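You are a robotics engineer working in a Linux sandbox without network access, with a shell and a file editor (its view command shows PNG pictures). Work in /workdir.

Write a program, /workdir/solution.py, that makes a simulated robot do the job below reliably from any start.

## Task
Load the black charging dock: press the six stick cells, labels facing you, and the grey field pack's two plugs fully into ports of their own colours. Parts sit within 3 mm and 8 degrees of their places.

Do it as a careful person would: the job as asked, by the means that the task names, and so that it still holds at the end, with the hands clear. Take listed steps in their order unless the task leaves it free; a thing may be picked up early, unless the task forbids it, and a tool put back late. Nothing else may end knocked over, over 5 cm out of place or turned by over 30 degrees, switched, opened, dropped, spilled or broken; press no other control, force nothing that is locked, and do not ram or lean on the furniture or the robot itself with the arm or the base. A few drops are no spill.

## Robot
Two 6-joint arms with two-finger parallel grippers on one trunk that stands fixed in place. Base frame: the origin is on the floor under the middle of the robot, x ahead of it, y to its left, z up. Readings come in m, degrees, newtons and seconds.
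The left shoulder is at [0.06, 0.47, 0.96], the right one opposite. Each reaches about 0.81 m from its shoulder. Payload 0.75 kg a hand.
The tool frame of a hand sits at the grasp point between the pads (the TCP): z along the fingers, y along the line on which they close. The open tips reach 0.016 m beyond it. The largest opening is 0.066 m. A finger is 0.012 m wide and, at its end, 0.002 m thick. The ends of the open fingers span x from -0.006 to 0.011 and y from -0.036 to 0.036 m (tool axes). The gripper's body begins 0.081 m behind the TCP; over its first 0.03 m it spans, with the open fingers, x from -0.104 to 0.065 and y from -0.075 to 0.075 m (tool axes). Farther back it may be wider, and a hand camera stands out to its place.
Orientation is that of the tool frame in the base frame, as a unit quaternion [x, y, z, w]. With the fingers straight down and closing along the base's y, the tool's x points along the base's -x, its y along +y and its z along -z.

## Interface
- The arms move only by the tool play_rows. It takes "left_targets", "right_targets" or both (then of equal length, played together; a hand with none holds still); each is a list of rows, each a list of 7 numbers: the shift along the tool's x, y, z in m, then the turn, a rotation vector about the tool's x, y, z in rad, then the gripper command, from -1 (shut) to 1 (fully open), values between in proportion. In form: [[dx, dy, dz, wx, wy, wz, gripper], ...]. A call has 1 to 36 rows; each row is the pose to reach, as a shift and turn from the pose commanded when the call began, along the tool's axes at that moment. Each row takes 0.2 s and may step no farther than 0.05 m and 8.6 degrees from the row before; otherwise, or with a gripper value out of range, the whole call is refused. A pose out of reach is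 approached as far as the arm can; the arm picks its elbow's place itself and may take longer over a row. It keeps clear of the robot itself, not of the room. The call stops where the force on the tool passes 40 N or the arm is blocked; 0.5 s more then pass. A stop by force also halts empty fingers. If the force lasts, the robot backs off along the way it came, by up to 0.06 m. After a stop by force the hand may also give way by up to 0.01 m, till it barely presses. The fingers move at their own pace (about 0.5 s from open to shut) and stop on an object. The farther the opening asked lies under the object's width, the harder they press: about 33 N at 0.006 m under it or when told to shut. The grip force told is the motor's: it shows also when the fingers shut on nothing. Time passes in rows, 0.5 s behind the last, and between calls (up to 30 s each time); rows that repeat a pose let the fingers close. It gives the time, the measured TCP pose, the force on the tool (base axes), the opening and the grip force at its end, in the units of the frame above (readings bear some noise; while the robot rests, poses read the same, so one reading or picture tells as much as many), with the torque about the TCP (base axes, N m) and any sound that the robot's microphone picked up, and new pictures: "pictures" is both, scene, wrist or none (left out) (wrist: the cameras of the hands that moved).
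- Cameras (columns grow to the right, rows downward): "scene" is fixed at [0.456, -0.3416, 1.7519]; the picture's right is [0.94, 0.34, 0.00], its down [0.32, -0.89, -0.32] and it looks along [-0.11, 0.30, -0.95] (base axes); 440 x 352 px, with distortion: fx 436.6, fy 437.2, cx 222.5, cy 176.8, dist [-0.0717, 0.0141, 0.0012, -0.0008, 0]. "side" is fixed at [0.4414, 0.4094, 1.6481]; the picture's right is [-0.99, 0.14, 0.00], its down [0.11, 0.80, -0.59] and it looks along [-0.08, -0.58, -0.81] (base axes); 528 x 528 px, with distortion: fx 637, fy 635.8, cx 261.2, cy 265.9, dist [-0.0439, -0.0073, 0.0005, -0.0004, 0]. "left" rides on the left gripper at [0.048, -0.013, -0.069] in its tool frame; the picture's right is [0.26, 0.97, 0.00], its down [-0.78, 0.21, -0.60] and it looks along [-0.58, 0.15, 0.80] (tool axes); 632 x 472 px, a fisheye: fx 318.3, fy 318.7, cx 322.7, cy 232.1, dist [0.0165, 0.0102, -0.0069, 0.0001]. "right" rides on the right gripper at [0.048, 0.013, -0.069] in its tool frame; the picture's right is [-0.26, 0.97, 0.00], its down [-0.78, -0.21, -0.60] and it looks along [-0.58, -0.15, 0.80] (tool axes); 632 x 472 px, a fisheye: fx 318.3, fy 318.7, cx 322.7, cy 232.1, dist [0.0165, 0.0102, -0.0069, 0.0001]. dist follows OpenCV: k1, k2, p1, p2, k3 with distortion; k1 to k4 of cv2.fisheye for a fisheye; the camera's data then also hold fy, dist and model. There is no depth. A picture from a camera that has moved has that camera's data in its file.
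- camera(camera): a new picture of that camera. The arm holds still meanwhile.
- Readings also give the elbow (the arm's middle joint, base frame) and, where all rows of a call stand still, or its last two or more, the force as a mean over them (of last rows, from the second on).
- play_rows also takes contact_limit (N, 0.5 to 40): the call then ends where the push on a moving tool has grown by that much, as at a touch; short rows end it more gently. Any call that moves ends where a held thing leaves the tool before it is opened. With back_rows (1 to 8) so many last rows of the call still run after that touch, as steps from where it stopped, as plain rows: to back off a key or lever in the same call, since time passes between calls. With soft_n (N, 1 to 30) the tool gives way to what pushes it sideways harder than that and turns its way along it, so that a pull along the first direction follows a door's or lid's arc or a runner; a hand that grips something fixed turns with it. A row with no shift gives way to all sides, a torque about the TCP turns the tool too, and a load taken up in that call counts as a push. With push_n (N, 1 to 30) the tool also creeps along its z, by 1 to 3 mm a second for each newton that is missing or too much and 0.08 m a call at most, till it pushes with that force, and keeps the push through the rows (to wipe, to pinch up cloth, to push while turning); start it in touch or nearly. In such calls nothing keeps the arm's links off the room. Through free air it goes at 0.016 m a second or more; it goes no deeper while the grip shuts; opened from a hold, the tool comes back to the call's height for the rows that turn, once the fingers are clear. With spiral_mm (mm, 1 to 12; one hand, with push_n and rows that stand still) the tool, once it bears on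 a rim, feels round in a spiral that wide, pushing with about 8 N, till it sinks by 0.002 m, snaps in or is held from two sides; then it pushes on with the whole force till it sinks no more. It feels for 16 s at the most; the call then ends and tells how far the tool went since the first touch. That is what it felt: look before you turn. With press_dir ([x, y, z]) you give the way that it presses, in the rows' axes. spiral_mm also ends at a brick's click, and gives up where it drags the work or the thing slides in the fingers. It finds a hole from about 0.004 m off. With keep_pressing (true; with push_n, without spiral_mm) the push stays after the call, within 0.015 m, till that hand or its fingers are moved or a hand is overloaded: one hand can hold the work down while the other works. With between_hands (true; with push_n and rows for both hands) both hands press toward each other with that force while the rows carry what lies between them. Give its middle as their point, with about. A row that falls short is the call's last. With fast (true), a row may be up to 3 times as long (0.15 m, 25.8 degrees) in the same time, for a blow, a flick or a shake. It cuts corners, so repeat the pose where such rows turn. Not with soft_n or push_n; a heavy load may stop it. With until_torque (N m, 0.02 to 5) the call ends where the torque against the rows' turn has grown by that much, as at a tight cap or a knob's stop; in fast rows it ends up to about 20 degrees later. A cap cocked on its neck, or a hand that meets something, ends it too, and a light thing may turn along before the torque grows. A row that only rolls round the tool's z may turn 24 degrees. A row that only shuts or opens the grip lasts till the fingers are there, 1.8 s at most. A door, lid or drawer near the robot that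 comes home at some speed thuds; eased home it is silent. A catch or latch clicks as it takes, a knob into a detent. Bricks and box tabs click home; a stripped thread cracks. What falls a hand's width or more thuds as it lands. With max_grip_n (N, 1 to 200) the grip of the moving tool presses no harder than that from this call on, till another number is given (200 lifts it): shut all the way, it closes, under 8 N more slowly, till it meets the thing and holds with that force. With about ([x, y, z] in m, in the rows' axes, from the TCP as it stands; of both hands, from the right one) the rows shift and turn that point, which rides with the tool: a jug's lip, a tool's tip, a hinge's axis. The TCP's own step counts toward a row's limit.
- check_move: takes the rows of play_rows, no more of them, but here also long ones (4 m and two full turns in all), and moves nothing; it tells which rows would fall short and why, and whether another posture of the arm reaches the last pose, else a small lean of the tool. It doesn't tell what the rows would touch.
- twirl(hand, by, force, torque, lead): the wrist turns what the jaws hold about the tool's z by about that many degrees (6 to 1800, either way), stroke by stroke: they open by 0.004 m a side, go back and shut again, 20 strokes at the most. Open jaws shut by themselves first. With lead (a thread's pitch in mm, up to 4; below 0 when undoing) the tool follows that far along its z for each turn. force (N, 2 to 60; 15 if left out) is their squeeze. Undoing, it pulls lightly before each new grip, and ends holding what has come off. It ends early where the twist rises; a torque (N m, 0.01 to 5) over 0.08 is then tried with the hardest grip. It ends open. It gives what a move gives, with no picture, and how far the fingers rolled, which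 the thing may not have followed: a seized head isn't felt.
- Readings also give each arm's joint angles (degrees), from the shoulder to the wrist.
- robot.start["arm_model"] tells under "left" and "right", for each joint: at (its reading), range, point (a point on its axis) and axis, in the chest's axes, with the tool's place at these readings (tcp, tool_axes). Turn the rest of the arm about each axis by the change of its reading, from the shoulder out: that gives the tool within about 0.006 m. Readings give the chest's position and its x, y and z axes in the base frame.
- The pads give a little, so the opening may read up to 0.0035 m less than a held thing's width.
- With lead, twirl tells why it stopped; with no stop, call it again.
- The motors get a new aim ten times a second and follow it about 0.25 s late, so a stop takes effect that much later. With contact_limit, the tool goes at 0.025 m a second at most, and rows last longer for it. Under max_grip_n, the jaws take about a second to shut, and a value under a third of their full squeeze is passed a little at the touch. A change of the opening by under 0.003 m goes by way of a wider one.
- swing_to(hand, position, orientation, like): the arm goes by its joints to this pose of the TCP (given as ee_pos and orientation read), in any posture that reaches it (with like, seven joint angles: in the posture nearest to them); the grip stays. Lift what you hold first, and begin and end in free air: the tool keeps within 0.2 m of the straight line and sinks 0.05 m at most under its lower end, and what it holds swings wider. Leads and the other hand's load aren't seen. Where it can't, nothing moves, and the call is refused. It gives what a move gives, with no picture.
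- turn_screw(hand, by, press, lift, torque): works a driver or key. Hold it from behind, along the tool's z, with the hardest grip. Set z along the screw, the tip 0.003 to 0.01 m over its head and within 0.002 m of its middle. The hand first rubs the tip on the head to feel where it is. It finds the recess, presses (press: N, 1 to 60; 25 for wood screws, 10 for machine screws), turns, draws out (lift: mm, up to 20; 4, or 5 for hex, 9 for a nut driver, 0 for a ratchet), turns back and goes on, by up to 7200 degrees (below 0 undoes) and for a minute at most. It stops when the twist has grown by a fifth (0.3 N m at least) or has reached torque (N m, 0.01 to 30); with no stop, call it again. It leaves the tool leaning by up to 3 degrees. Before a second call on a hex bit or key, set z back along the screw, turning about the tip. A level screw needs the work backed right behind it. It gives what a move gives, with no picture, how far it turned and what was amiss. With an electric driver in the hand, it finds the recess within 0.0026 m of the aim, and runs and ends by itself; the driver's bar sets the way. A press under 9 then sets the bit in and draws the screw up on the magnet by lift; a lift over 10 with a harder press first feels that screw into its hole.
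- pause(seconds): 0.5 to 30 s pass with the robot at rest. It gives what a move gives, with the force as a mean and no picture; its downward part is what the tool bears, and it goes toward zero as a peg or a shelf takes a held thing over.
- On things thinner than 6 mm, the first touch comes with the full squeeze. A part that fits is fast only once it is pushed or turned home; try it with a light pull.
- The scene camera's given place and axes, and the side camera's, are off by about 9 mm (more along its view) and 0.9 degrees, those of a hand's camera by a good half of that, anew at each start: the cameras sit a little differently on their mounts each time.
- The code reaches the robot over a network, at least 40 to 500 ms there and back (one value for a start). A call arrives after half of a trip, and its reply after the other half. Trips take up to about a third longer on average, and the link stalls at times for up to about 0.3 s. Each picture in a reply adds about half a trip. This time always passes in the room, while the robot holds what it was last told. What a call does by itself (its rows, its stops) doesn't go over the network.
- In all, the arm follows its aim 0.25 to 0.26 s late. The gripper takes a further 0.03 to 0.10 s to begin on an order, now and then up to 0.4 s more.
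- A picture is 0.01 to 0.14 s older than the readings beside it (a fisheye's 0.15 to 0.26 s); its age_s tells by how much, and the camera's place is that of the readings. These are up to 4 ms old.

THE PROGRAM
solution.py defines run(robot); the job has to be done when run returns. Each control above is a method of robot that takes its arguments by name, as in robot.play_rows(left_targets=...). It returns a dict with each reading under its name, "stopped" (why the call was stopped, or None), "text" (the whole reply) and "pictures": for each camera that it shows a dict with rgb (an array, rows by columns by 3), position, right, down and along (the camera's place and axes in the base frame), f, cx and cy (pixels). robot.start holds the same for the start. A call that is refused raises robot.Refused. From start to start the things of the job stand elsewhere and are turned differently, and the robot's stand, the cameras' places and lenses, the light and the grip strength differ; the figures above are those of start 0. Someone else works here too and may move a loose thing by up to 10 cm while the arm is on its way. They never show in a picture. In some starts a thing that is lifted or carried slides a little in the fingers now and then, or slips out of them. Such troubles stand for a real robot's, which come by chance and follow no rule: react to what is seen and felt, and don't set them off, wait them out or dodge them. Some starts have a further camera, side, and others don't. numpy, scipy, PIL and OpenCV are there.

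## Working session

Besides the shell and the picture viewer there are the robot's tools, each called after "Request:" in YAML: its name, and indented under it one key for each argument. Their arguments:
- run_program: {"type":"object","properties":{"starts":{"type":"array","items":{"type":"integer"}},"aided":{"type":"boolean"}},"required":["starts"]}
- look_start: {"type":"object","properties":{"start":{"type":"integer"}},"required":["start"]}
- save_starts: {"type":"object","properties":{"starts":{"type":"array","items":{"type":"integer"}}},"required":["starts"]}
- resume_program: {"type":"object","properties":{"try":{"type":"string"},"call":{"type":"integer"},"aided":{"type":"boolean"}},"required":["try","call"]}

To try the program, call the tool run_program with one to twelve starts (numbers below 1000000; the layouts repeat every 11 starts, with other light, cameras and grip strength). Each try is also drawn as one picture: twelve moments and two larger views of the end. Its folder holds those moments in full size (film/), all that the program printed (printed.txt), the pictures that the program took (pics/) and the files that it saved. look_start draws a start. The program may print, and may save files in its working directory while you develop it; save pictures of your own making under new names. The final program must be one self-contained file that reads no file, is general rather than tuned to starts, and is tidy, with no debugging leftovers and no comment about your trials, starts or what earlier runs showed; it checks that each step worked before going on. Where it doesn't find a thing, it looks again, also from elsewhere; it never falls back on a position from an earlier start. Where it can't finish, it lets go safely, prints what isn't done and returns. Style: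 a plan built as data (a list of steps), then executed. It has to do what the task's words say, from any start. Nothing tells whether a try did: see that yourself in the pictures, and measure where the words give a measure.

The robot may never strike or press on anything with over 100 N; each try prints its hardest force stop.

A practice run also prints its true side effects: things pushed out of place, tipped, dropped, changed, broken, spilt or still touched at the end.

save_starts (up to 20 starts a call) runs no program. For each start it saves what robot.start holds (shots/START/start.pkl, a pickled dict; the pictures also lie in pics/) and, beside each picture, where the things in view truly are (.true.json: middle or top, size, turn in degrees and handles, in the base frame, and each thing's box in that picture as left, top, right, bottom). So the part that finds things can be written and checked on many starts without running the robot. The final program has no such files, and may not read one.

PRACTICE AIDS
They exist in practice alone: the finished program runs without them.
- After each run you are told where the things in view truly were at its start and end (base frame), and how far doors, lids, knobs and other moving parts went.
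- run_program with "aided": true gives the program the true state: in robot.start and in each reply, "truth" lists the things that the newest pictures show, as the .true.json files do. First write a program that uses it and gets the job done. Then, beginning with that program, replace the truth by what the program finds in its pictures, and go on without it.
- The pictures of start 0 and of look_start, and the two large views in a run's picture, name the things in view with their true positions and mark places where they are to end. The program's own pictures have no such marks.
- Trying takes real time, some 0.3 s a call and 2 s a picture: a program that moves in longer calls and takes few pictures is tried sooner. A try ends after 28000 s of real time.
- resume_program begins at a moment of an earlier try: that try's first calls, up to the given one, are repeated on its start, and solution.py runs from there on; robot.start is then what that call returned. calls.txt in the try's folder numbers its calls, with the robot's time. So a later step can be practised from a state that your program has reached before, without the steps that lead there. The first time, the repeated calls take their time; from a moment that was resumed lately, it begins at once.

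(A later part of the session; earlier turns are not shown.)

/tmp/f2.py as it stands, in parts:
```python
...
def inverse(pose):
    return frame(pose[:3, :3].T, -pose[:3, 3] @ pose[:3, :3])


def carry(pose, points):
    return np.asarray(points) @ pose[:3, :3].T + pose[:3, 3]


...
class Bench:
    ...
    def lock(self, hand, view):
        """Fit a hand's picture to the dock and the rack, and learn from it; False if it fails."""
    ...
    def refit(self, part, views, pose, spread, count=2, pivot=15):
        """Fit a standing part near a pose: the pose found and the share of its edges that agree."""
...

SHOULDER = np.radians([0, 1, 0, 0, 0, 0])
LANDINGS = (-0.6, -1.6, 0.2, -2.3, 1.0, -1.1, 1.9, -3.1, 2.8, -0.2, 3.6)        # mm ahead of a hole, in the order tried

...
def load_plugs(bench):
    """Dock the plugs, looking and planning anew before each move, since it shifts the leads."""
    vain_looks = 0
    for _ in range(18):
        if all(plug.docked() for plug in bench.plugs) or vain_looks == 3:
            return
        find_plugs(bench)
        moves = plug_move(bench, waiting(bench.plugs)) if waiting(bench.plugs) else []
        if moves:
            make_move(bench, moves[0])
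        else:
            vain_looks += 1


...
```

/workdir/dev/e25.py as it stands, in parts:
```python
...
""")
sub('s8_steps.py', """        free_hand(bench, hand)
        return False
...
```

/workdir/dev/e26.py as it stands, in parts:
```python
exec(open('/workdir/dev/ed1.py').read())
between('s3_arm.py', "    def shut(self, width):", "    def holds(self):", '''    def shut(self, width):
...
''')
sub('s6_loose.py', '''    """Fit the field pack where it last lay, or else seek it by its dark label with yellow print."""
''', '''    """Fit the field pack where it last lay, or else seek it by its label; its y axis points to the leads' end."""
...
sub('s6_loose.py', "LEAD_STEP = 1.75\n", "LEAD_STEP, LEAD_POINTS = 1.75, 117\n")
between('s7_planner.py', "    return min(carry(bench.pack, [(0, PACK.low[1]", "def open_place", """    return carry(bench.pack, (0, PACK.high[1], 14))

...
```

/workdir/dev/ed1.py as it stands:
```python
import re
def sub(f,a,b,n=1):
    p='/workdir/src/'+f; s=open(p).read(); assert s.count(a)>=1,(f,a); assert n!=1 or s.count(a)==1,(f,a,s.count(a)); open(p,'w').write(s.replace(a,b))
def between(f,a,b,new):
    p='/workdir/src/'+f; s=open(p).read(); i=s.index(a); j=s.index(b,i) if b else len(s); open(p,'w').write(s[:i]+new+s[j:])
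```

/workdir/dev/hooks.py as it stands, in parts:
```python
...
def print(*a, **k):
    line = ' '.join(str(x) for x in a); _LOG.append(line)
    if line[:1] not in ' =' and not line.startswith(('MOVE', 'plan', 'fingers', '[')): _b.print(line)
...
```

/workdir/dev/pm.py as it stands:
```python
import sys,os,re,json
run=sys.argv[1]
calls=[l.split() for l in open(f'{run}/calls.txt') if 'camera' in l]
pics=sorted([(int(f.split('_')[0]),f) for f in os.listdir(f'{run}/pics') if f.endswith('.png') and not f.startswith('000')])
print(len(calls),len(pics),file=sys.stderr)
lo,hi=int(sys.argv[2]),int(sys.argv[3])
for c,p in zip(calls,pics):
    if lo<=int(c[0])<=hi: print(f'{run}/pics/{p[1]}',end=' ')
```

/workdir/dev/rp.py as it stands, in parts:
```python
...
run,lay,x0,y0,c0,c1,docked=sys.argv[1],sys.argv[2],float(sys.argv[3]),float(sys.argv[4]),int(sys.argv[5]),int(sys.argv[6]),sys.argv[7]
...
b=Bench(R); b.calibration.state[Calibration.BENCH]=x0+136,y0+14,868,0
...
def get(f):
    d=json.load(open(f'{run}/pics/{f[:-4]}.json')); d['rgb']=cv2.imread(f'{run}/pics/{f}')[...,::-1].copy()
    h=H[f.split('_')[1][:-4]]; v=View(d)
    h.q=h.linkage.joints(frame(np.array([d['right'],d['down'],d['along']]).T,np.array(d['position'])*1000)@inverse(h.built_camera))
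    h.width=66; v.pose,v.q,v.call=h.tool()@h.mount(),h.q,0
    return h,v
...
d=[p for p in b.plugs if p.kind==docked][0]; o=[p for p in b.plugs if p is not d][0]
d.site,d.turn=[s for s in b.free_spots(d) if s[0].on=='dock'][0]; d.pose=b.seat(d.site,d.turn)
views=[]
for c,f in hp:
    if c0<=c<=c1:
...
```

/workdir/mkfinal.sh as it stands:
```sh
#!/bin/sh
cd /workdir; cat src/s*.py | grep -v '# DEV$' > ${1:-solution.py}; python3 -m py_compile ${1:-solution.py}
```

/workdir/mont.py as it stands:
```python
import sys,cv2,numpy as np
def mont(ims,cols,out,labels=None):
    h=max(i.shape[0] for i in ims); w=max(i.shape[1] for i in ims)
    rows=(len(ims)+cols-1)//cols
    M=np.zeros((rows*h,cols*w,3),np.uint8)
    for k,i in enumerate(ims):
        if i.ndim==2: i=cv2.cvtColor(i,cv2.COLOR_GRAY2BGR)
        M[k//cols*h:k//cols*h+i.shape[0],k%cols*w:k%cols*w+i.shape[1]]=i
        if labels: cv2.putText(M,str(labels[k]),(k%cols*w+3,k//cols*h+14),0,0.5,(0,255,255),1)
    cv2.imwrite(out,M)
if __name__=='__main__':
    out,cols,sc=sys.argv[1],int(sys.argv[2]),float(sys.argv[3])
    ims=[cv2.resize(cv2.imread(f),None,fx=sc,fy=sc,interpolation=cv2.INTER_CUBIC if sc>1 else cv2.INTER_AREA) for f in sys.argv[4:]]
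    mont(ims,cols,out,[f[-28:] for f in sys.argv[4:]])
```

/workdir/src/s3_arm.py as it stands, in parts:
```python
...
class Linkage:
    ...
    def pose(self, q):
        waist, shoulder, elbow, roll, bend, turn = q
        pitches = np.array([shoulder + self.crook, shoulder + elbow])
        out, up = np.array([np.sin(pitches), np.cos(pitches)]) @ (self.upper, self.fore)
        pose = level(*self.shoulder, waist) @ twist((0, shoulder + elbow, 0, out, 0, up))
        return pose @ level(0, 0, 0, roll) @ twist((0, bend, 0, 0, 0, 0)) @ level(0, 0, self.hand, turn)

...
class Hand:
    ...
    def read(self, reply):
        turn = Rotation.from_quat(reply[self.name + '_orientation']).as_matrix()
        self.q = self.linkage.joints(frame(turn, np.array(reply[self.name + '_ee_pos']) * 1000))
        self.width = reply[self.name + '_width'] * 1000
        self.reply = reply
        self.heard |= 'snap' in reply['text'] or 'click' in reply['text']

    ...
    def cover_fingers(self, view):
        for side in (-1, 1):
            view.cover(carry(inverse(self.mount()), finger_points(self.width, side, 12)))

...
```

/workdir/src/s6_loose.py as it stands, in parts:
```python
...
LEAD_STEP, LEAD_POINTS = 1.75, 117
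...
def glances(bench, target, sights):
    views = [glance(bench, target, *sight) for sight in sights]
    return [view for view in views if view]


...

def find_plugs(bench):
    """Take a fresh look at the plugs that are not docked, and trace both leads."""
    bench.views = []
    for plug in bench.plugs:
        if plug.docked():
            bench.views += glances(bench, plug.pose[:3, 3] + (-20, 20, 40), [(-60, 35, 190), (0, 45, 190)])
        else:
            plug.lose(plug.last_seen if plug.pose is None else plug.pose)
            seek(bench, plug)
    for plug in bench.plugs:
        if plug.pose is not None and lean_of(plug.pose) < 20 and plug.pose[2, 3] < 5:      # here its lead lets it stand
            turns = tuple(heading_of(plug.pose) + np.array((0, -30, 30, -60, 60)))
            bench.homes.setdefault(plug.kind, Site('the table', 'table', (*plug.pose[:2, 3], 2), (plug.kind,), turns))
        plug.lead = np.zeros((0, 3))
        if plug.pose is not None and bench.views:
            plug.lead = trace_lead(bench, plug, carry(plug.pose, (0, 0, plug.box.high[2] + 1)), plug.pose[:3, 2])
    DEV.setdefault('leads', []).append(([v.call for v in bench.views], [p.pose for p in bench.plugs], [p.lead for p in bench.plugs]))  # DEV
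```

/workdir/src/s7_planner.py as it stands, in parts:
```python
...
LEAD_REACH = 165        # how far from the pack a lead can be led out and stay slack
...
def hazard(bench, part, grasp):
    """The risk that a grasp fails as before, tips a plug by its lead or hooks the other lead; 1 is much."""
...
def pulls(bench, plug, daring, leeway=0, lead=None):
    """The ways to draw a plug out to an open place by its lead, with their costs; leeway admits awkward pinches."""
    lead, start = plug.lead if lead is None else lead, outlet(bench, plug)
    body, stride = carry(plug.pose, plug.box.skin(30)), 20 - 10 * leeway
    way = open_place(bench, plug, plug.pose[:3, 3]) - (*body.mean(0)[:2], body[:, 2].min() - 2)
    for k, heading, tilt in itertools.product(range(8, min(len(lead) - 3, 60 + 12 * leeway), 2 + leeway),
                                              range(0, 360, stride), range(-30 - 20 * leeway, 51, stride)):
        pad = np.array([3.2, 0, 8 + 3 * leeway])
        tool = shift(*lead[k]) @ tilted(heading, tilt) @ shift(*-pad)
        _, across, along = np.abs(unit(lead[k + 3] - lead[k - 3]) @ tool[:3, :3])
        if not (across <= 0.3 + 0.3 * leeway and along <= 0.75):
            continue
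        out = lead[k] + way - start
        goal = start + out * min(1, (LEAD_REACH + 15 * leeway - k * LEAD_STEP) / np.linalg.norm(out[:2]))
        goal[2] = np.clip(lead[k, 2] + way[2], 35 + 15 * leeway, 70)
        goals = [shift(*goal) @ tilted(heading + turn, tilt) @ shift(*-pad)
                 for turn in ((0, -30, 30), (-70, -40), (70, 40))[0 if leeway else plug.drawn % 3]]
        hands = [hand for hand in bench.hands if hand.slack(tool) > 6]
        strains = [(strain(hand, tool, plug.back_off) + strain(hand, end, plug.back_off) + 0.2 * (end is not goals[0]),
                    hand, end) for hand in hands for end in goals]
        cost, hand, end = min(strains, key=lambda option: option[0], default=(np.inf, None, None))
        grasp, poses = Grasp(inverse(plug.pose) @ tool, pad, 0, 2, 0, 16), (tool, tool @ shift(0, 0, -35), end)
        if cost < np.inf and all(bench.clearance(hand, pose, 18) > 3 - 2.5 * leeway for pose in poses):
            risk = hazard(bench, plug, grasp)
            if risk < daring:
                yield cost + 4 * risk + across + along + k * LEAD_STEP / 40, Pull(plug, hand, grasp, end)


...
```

View /workdir/v/a.png

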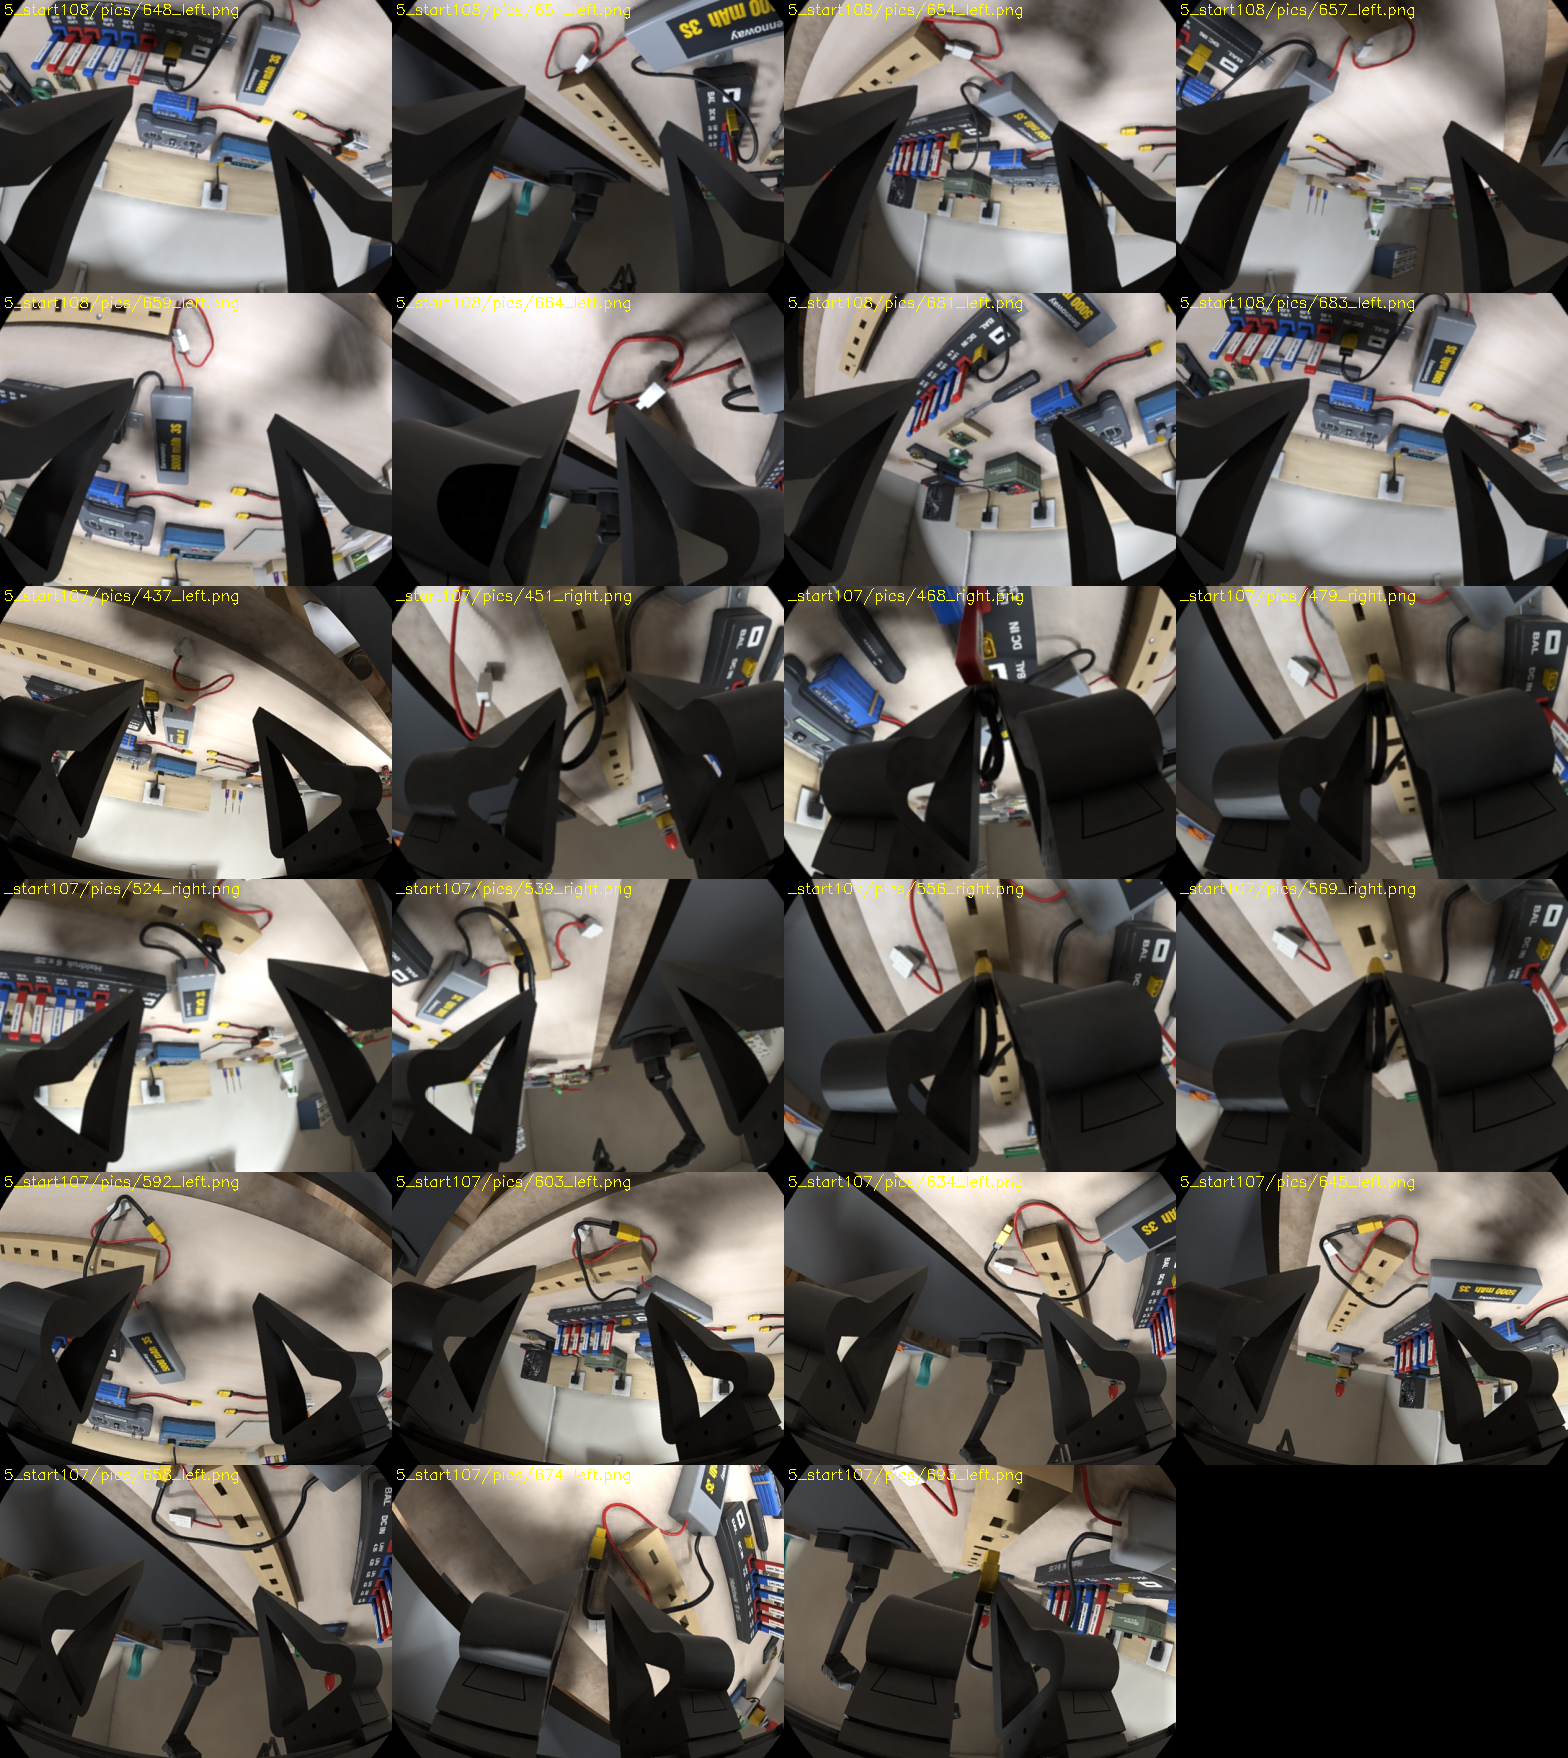

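```bash
cd /workdir; python3 mont.py v/a.png 4 0.62 $(python3 dev/pm.py runs/025_start108 630 742 | tr ' ' '\n' | tail -n +2 | awk 'NR!=2 && NR!=3 && NR!=4' | head -24)
```

```text
193 193
```

View /workdir/v/a.png

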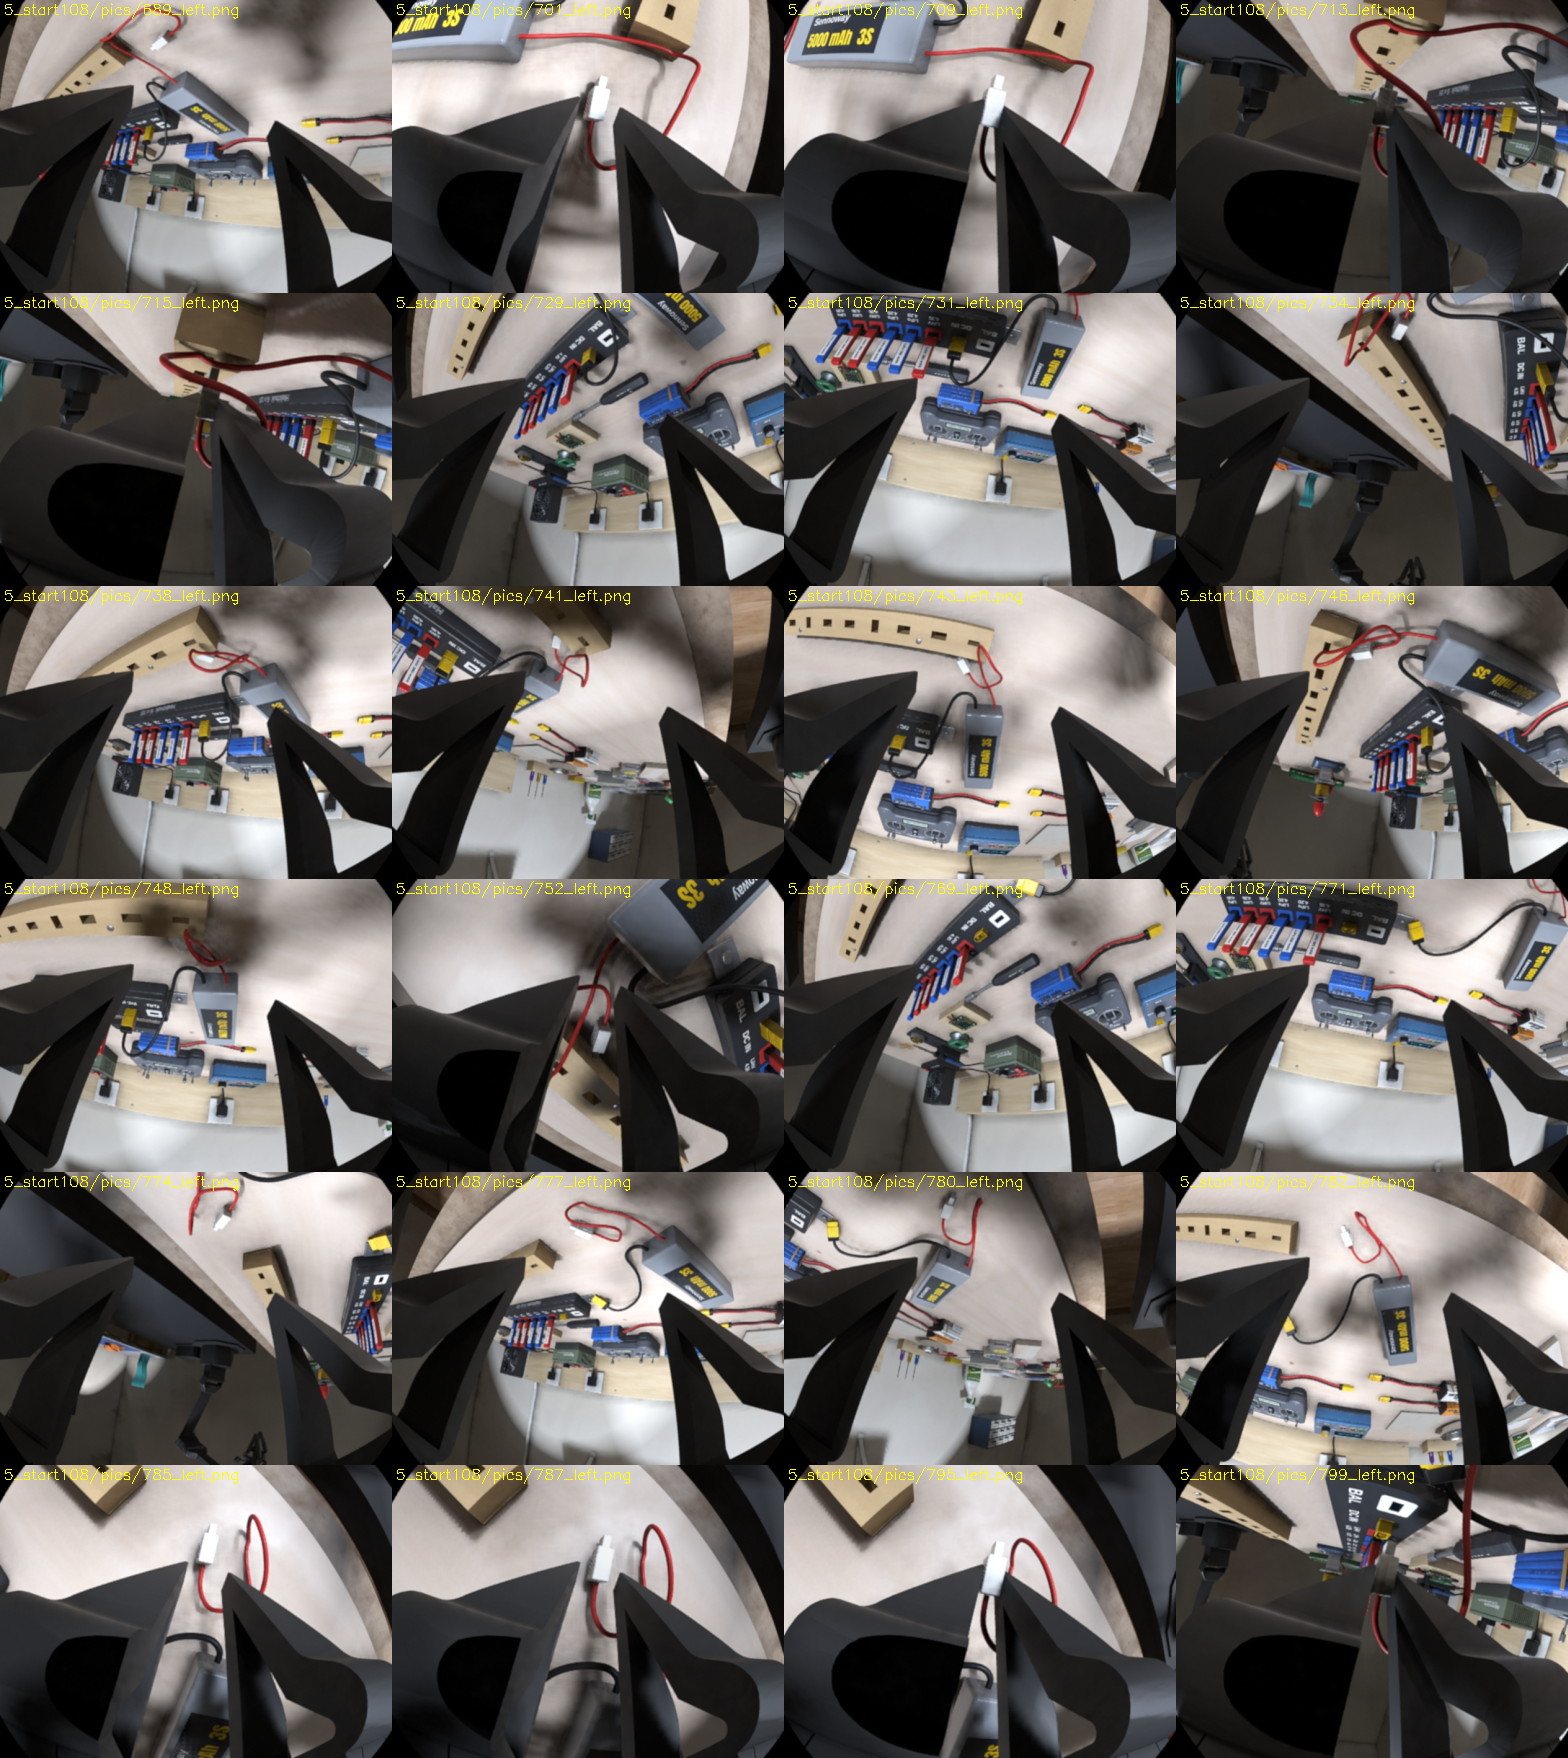

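```bash
cd /workdir; cat > dev/e27.py <<'E'
exec(open('/workdir/dev/ed1.py').read())
sub('s7_planner.py', """        out = lead[k] + way - start
        goal = start + out * min(1, (LEAD_REACH + 15 * leeway - k * LEAD_STEP) / np.linalg.norm(out[:2]))
""", """        pinched = np.flatnonzero((np.abs(carry(inverse(tool), lead) - (2, 0, 2)) < (11, 11, 17)).all(1)).max(initial=k)
        doubled = pinched > k + 20      # a strand nearer to the pack is between the fingers too
        out, reach = lead[k] + way - start, LEAD_REACH + 15 * leeway - (pinched if doubled else k) * LEAD_STEP
        if doubled and reach < 50:
            continue
        goal = start + out * min(1, reach / np.linalg.norm(out[:2]))
""")
sub('s7_planner.py', "risk = hazard(bench, plug, grasp)\n            if risk < daring:", "risk = hazard(bench, plug, grasp) + doubled\n            if risk < daring:")
sub('s6_loose.py', '''    """Take a fresh look at the plugs that are not docked, and trace both leads."""
    bench.views = []
    for plug in bench.plugs:
        if plug.docked():
            bench.views += glances(bench, plug.pose[:3, 3] + (-20, 20, 40), [(-60, 35, 190), (0, 45, 190)])
        else:
''', '''    """Take a fresh look at both plugs, and trace their leads."""
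    bench.views = []
    for plug in bench.plugs:
        if not (plug.docked() and stays_in(bench, plug)):
''')
sub('s6_loose.py', "def find_plugs(bench):", '''def stays_in(bench, plug):
    """Look at a docked plug and its lead; False if the plug has clearly been drawn out again."""
    views = glances(bench, plug.pose[:3, 3] + (-20, 20, 40), [(-60, 35, 190), (0, 45, 190)])
    bench.views += views
    return not views or bench.refit(plug, views, plug.pose, (0.04, 0.04, 0.04, 0.6, 0.6, 1.2), pivot=4)[1] > 0.33


def find_plugs(bench):''')
E
python3 dev/e27.py; python3 - <<'E'
s=open('/workdir/dev/rp.py').read()
s=s[:s.index("views=[]\nfor c,f")]+'''
for pair in sys.argv[8:]:
    views=[]
    for n in pair.split(','):
        f=[f for c,f in hp if f.startswith(n+'_')][0]
        h,v=get(f); h.cover_fingers(v); b.lock(h,v); views.append(v)
    print('share',pair,b.refit(d, views, d.pose, (0.04, 0.04, 0.04, 0.6, 0.6, 1.2), pivot=4)[1])
'''
open('/workdir/dev/rp2.py','w').write(s)
E
(python3 dev/rp2.py runs/025_start110 0 435 -190 0 0 yellow 567,572 586,591 605,610 | grep share &  python3 dev/rp2.py runs/025_start108 9 385 -190 0 0 yellow 681,683 729,731 769,771 | grep share; wait); (python3 dev/rp2.py runs/025_start108 9 385 -190 0 0 white 897,899 877,883 729,731 | grep share & python3 dev/rp2.py runs/025_start109 10 435 -190 0 0 yellow 1314,1346 | grep share; wait); (timeout 400 python3 dev/rp.py runs/025_start110 0 435 -190 539 556 yellow 523 33 > /tmp/o110.txt 2>&1 &  timeout 400 python3 dev/rp.py runs/025_start108 9 385 -190 821 837 white 525 38 > /tmp/o108.txt 2>&1; wait); tail -n 12 /tmp/o110.txt /tmp/o108.txt | cut -c1-150
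```

```text
share 567,572 0.75
share 586,591 0.7619047619047619
share 605,610 0.7391304347826086
share 681,683 0.75
share 729,731 0.7777777777777778
share 769,771 0.16666666666666666
share 897,899 0.7361111111111112
share 877,883 0.84
share 729,731 0.38
share 1314,1346 0.6696428571428571
==> /tmp/o110.txt <==
132 29.755762100219727
4.5 left [-87.47 184.05  15.67] [ 0.49 -0.09 -0.87] -> [-129.06  274.71   57.93] 0.3969728917075266 1.2136112305285707
4.5 left [-78.25 186.89  19.69] [ 0.49 -0.09 -0.87] -> [-137.07  282.64   57.93] 0.3969728917075266 5.233332677573564
4.5 left [-82.01 183.09  18.87] [ 0.49 -0.09 -0.87] -> [-123.6   273.75   61.13] 0.3969728917075266 0.8636112305285657
4.5 left [-82.87 185.2   17.88] [ 0.49 -0.09 -0.87] -> [-133.22  278.37   57.93] 0.3969728917075266 3.427548221431543
4.5 left [-72.79 185.93  22.89] [ 0.49 -0.09 -0.87] -> [-131.61  281.68   61.13] 0.3969728917075266 4.883332677573563
4.5 left [-87.1  185.45  15.67] [ 0.47 -0.17 -0.87] -> [-128.68  276.11   57.93] 0.3969728917075266 1.2136112305285707
plan 1 0
plan 1 0
plan 1 0
plan 1 0
['Pull'] 34.15279507637024 490

==> /tmp/o108.txt <==
32 16.90640091896057
3.4 left [ 50.11 260.63  15.87] [ 0.47 -0.17 -0.87] -> [-100.18  320.91   57.93] 0.01399764114683241 1.4097951323273517
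3.5 left [ 53.95 257.3   17.1 ] [ 0.47 -0.17 -0.87] -> [-104.37  323.18   57.93] 0.04312469361090143 2.6406493527843704
3.6 left [ 47.1  262.67  16.01] [ 0.32 -0.12 -0.94] -> [-94.66 317.11  59.24] 0.003284435774076236 0.5617532349248755
3.7 left [ 51.52 260.12  17.18] [ 0.32 -0.12 -0.94] -> [-98.77 320.39  59.24] 0.01461233959417904 1.4664327705744995
3.7 left [ 49.73 259.24  15.87] [ 0.49 -0.09 -0.87] -> [-100.56  319.51   57.93] 0.041111533147667315 1.4097951323273374
3.7 left [ 48.93 261.06  14.31] [ 0.6  -0.22 -0.77] -> [-101.79  316.42   56.37] 0.016019110068858047 1.2814344530338992
plan 1 0
plan 1 0
plan 1 0
plan 1 0
['Pull'] 24.99128556251526 781
```

```bash
cd /workdir; python3 - <<'E'
exec(open('/workdir/dev/ed1.py').read())
sub('s6_loose.py', "pivot=4)[1] > 0.33", "pivot=4)[1] > 0.42")
sub('s8_steps.py', "for _ in range(18):", "for _ in range(PLUG_ROUNDS):")
sub('s8_steps.py', "SHOULDER = np.radians([0, 1, 0, 0, 0, 0])\n", "PLUG_ROUNDS = 13\nSHOULDER = np.radians([0, 1, 0, 0, 0, 0])\n")
E
./mkfinal.sh; awk 'length>120' solution.py | head; ./mkfinal.sh /tmp/f2.py; python3 /tmp/unused.py; python3 -c "import solution" && grep -c DEV solution.py; grep -n "trace_lead(\|bench.pack\b.*=\|def outlet" -A0 solution.py; diff old/final_025.py solution.py | grep '^>' | head -90; python3 -m pyflakes solution.py 2>&1 | head; cp solution.py old/final_026.py; rm -rf old/src_026; cp -r src old/src_026
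```

```text
swing unused {None}
0
1302:            bench.pack = pack @ spin(Z, 180 * (pack[:3, 1] @ front < 0))
--
1334:        return inside & (np.linalg.norm(points - self.bench.pack[:3, 3], axis=1) < TETHER)
--
1408:def trace_lead(bench, plug, start, way):
--
1514:            plug.lead = trace_lead(bench, plug, carry(plug.pose, (0, 0, plug.box.high[2] + 1)), plug.pose[:3, 2])
--
1692:def outlet(bench, plug):
--
1752:        start = carry(bench.pack, (12 if plug.kind == 'white' else -12, PACK.high[1] + 1, 14))
1753:        lead = trace_lead(bench, plug, start, bench.pack[:3, 1])[::-1]
>         """Close the fingers gently, and squeeze only if what they have met is about this wide."""
>         self.opening = 0
>         self.play([self.aim] * 7, max_grip_n=6)
>         if self.width < width + 5:
>             self.play([self.aim] * 3, max_grip_n=200)
>             if self.reply[self.name + '_grip_force'] < 12:      # not tight, so take it afresh
>                 self.grip(width + 9)
> LEAD_STEP, LEAD_POINTS = 1.75, 117
>     """Fit the field pack where it last lay, or else seek it by its label; its y axis points to the leads' end."""
>             pack, front = level(*result.state), (-1, 0, 0) if bench.pack is None else bench.pack[:3, 1]
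>             bench.pack = pack @ spin(Z, 180 * (pack[:3, 1] @ front < 0))
> def trace_lead(bench, plug, start, way):
>     """Points along a plug's lead from one end, found by keeping the curves that look most like a cord in the views."""
>     (radius, tone, tint), views = LEADS[plug.kind], bench.views
>     curves, ways, scores = start[None, None], way[None], np.zeros(1)
> def stays_in(bench, plug):
>     """Look at a docked plug and its lead; False if the plug has clearly been drawn out again."""
>     views = glances(bench, plug.pose[:3, 3] + (-20, 20, 40), [(-60, 35, 190), (0, 45, 190)])
>     bench.views += views
>     return not views or bench.refit(plug, views, plug.pose, (0.04, 0.04, 0.04, 0.6, 0.6, 1.2), pivot=4)[1] > 0.42
> 
> 
>     """Take a fresh look at both plugs, and trace their leads."""
>         if not (plug.docked() and stays_in(bench, plug)):
>         plug.lead = np.zeros((0, 3))
>         if plug.pose is not None and bench.views:
>             plug.lead = trace_lead(bench, plug, carry(plug.pose, (0, 0, plug.box.high[2] + 1)), plug.pose[:3, 2])
>     return carry(bench.pack, (0, PACK.high[1], 14))
> def pulls(bench, plug, daring, leeway=0, lead=None):
>     """The ways to draw a plug out to an open place by its lead, with their costs; leeway admits awkward pinches."""
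>     lead, start = plug.lead if lead is None else lead, outlet(bench, plug)
>     body, stride = carry(plug.pose, plug.box.skin(30)), 20 - 10 * leeway
>     for k, heading, tilt in itertools.product(range(8, min(len(lead) - 3, 60 + 12 * leeway), 2 + leeway),
>                                               range(0, 360, stride), range(-30 - 20 * leeway, 51, stride)):
>         pad = np.array([3.2, 0, 8 + 3 * leeway])
>         if not (across <= 0.3 + 0.3 * leeway and along <= 0.75):
>         pinched = np.flatnonzero((np.abs(carry(inverse(tool), lead) - (2, 0, 2)) < (11, 11, 17)).all(1)).max(initial=k)
>         doubled = pinched > k + 20      # a strand nearer to the pack is between the fingers too
>         out, reach = lead[k] + way - start, LEAD_REACH + 15 * leeway - (pinched if doubled else k) * LEAD_STEP
>         if doubled and reach < 50:
>             continue
>         goal = start + out * min(1, reach / np.linalg.norm(out[:2]))
>         goal[2] = np.clip(lead[k, 2] + way[2], 35 + 15 * leeway, 70)
>                  for turn in ((0, -30, 30), (-70, -40), (70, 40))[0 if leeway else plug.drawn % 3]]
>         hands = [hand for hand in bench.hands if hand.slack(tool) > 6]
>                     hand, end) for hand in hands for end in goals]
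>         cost, hand, end = min(strains, key=lambda option: option[0], default=(np.inf, None, None))
>         grasp, poses = Grasp(inverse(plug.pose) @ tool, pad, 0, 2, 0, 16), (tool, tool @ shift(0, 0, -35), end)
>         if cost < np.inf and all(bench.clearance(hand, pose, 18) > 3 - 2.5 * leeway for pose in poses):
>             risk = hazard(bench, plug, grasp) + doubled
> def last_pulls(bench, plug):
>     """Any way at all to draw a plug out; if its lead was lost on the way, that is traced from the pack instead."""
>     offers = list(pulls(bench, plug, np.inf, 1))
>     if bench.pack is not None and len(plug.lead) < 0.8 * LEAD_POINTS:
>         start = carry(bench.pack, (12 if plug.kind == 'white' else -12, PACK.high[1] + 1, 14))
>         lead = trace_lead(bench, plug, start, bench.pack[:3, 1])[::-1]
>         offers += pulls(bench, plug, np.inf, 1, np.vstack([np.full((LEAD_POINTS - len(lead), 3), np.nan), lead]))
>     return offers
> 
> 
>     offers = [] if first.site else last_pulls(bench, first)
>     return [min(offers, key=lambda offer: offer[0])[1]] if offers else Planner(bench, plugs).solve()[:1]
> PLUG_ROUNDS = 13
>     for _ in range(PLUG_ROUNDS):
python3.13: No module named pyflakes
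```

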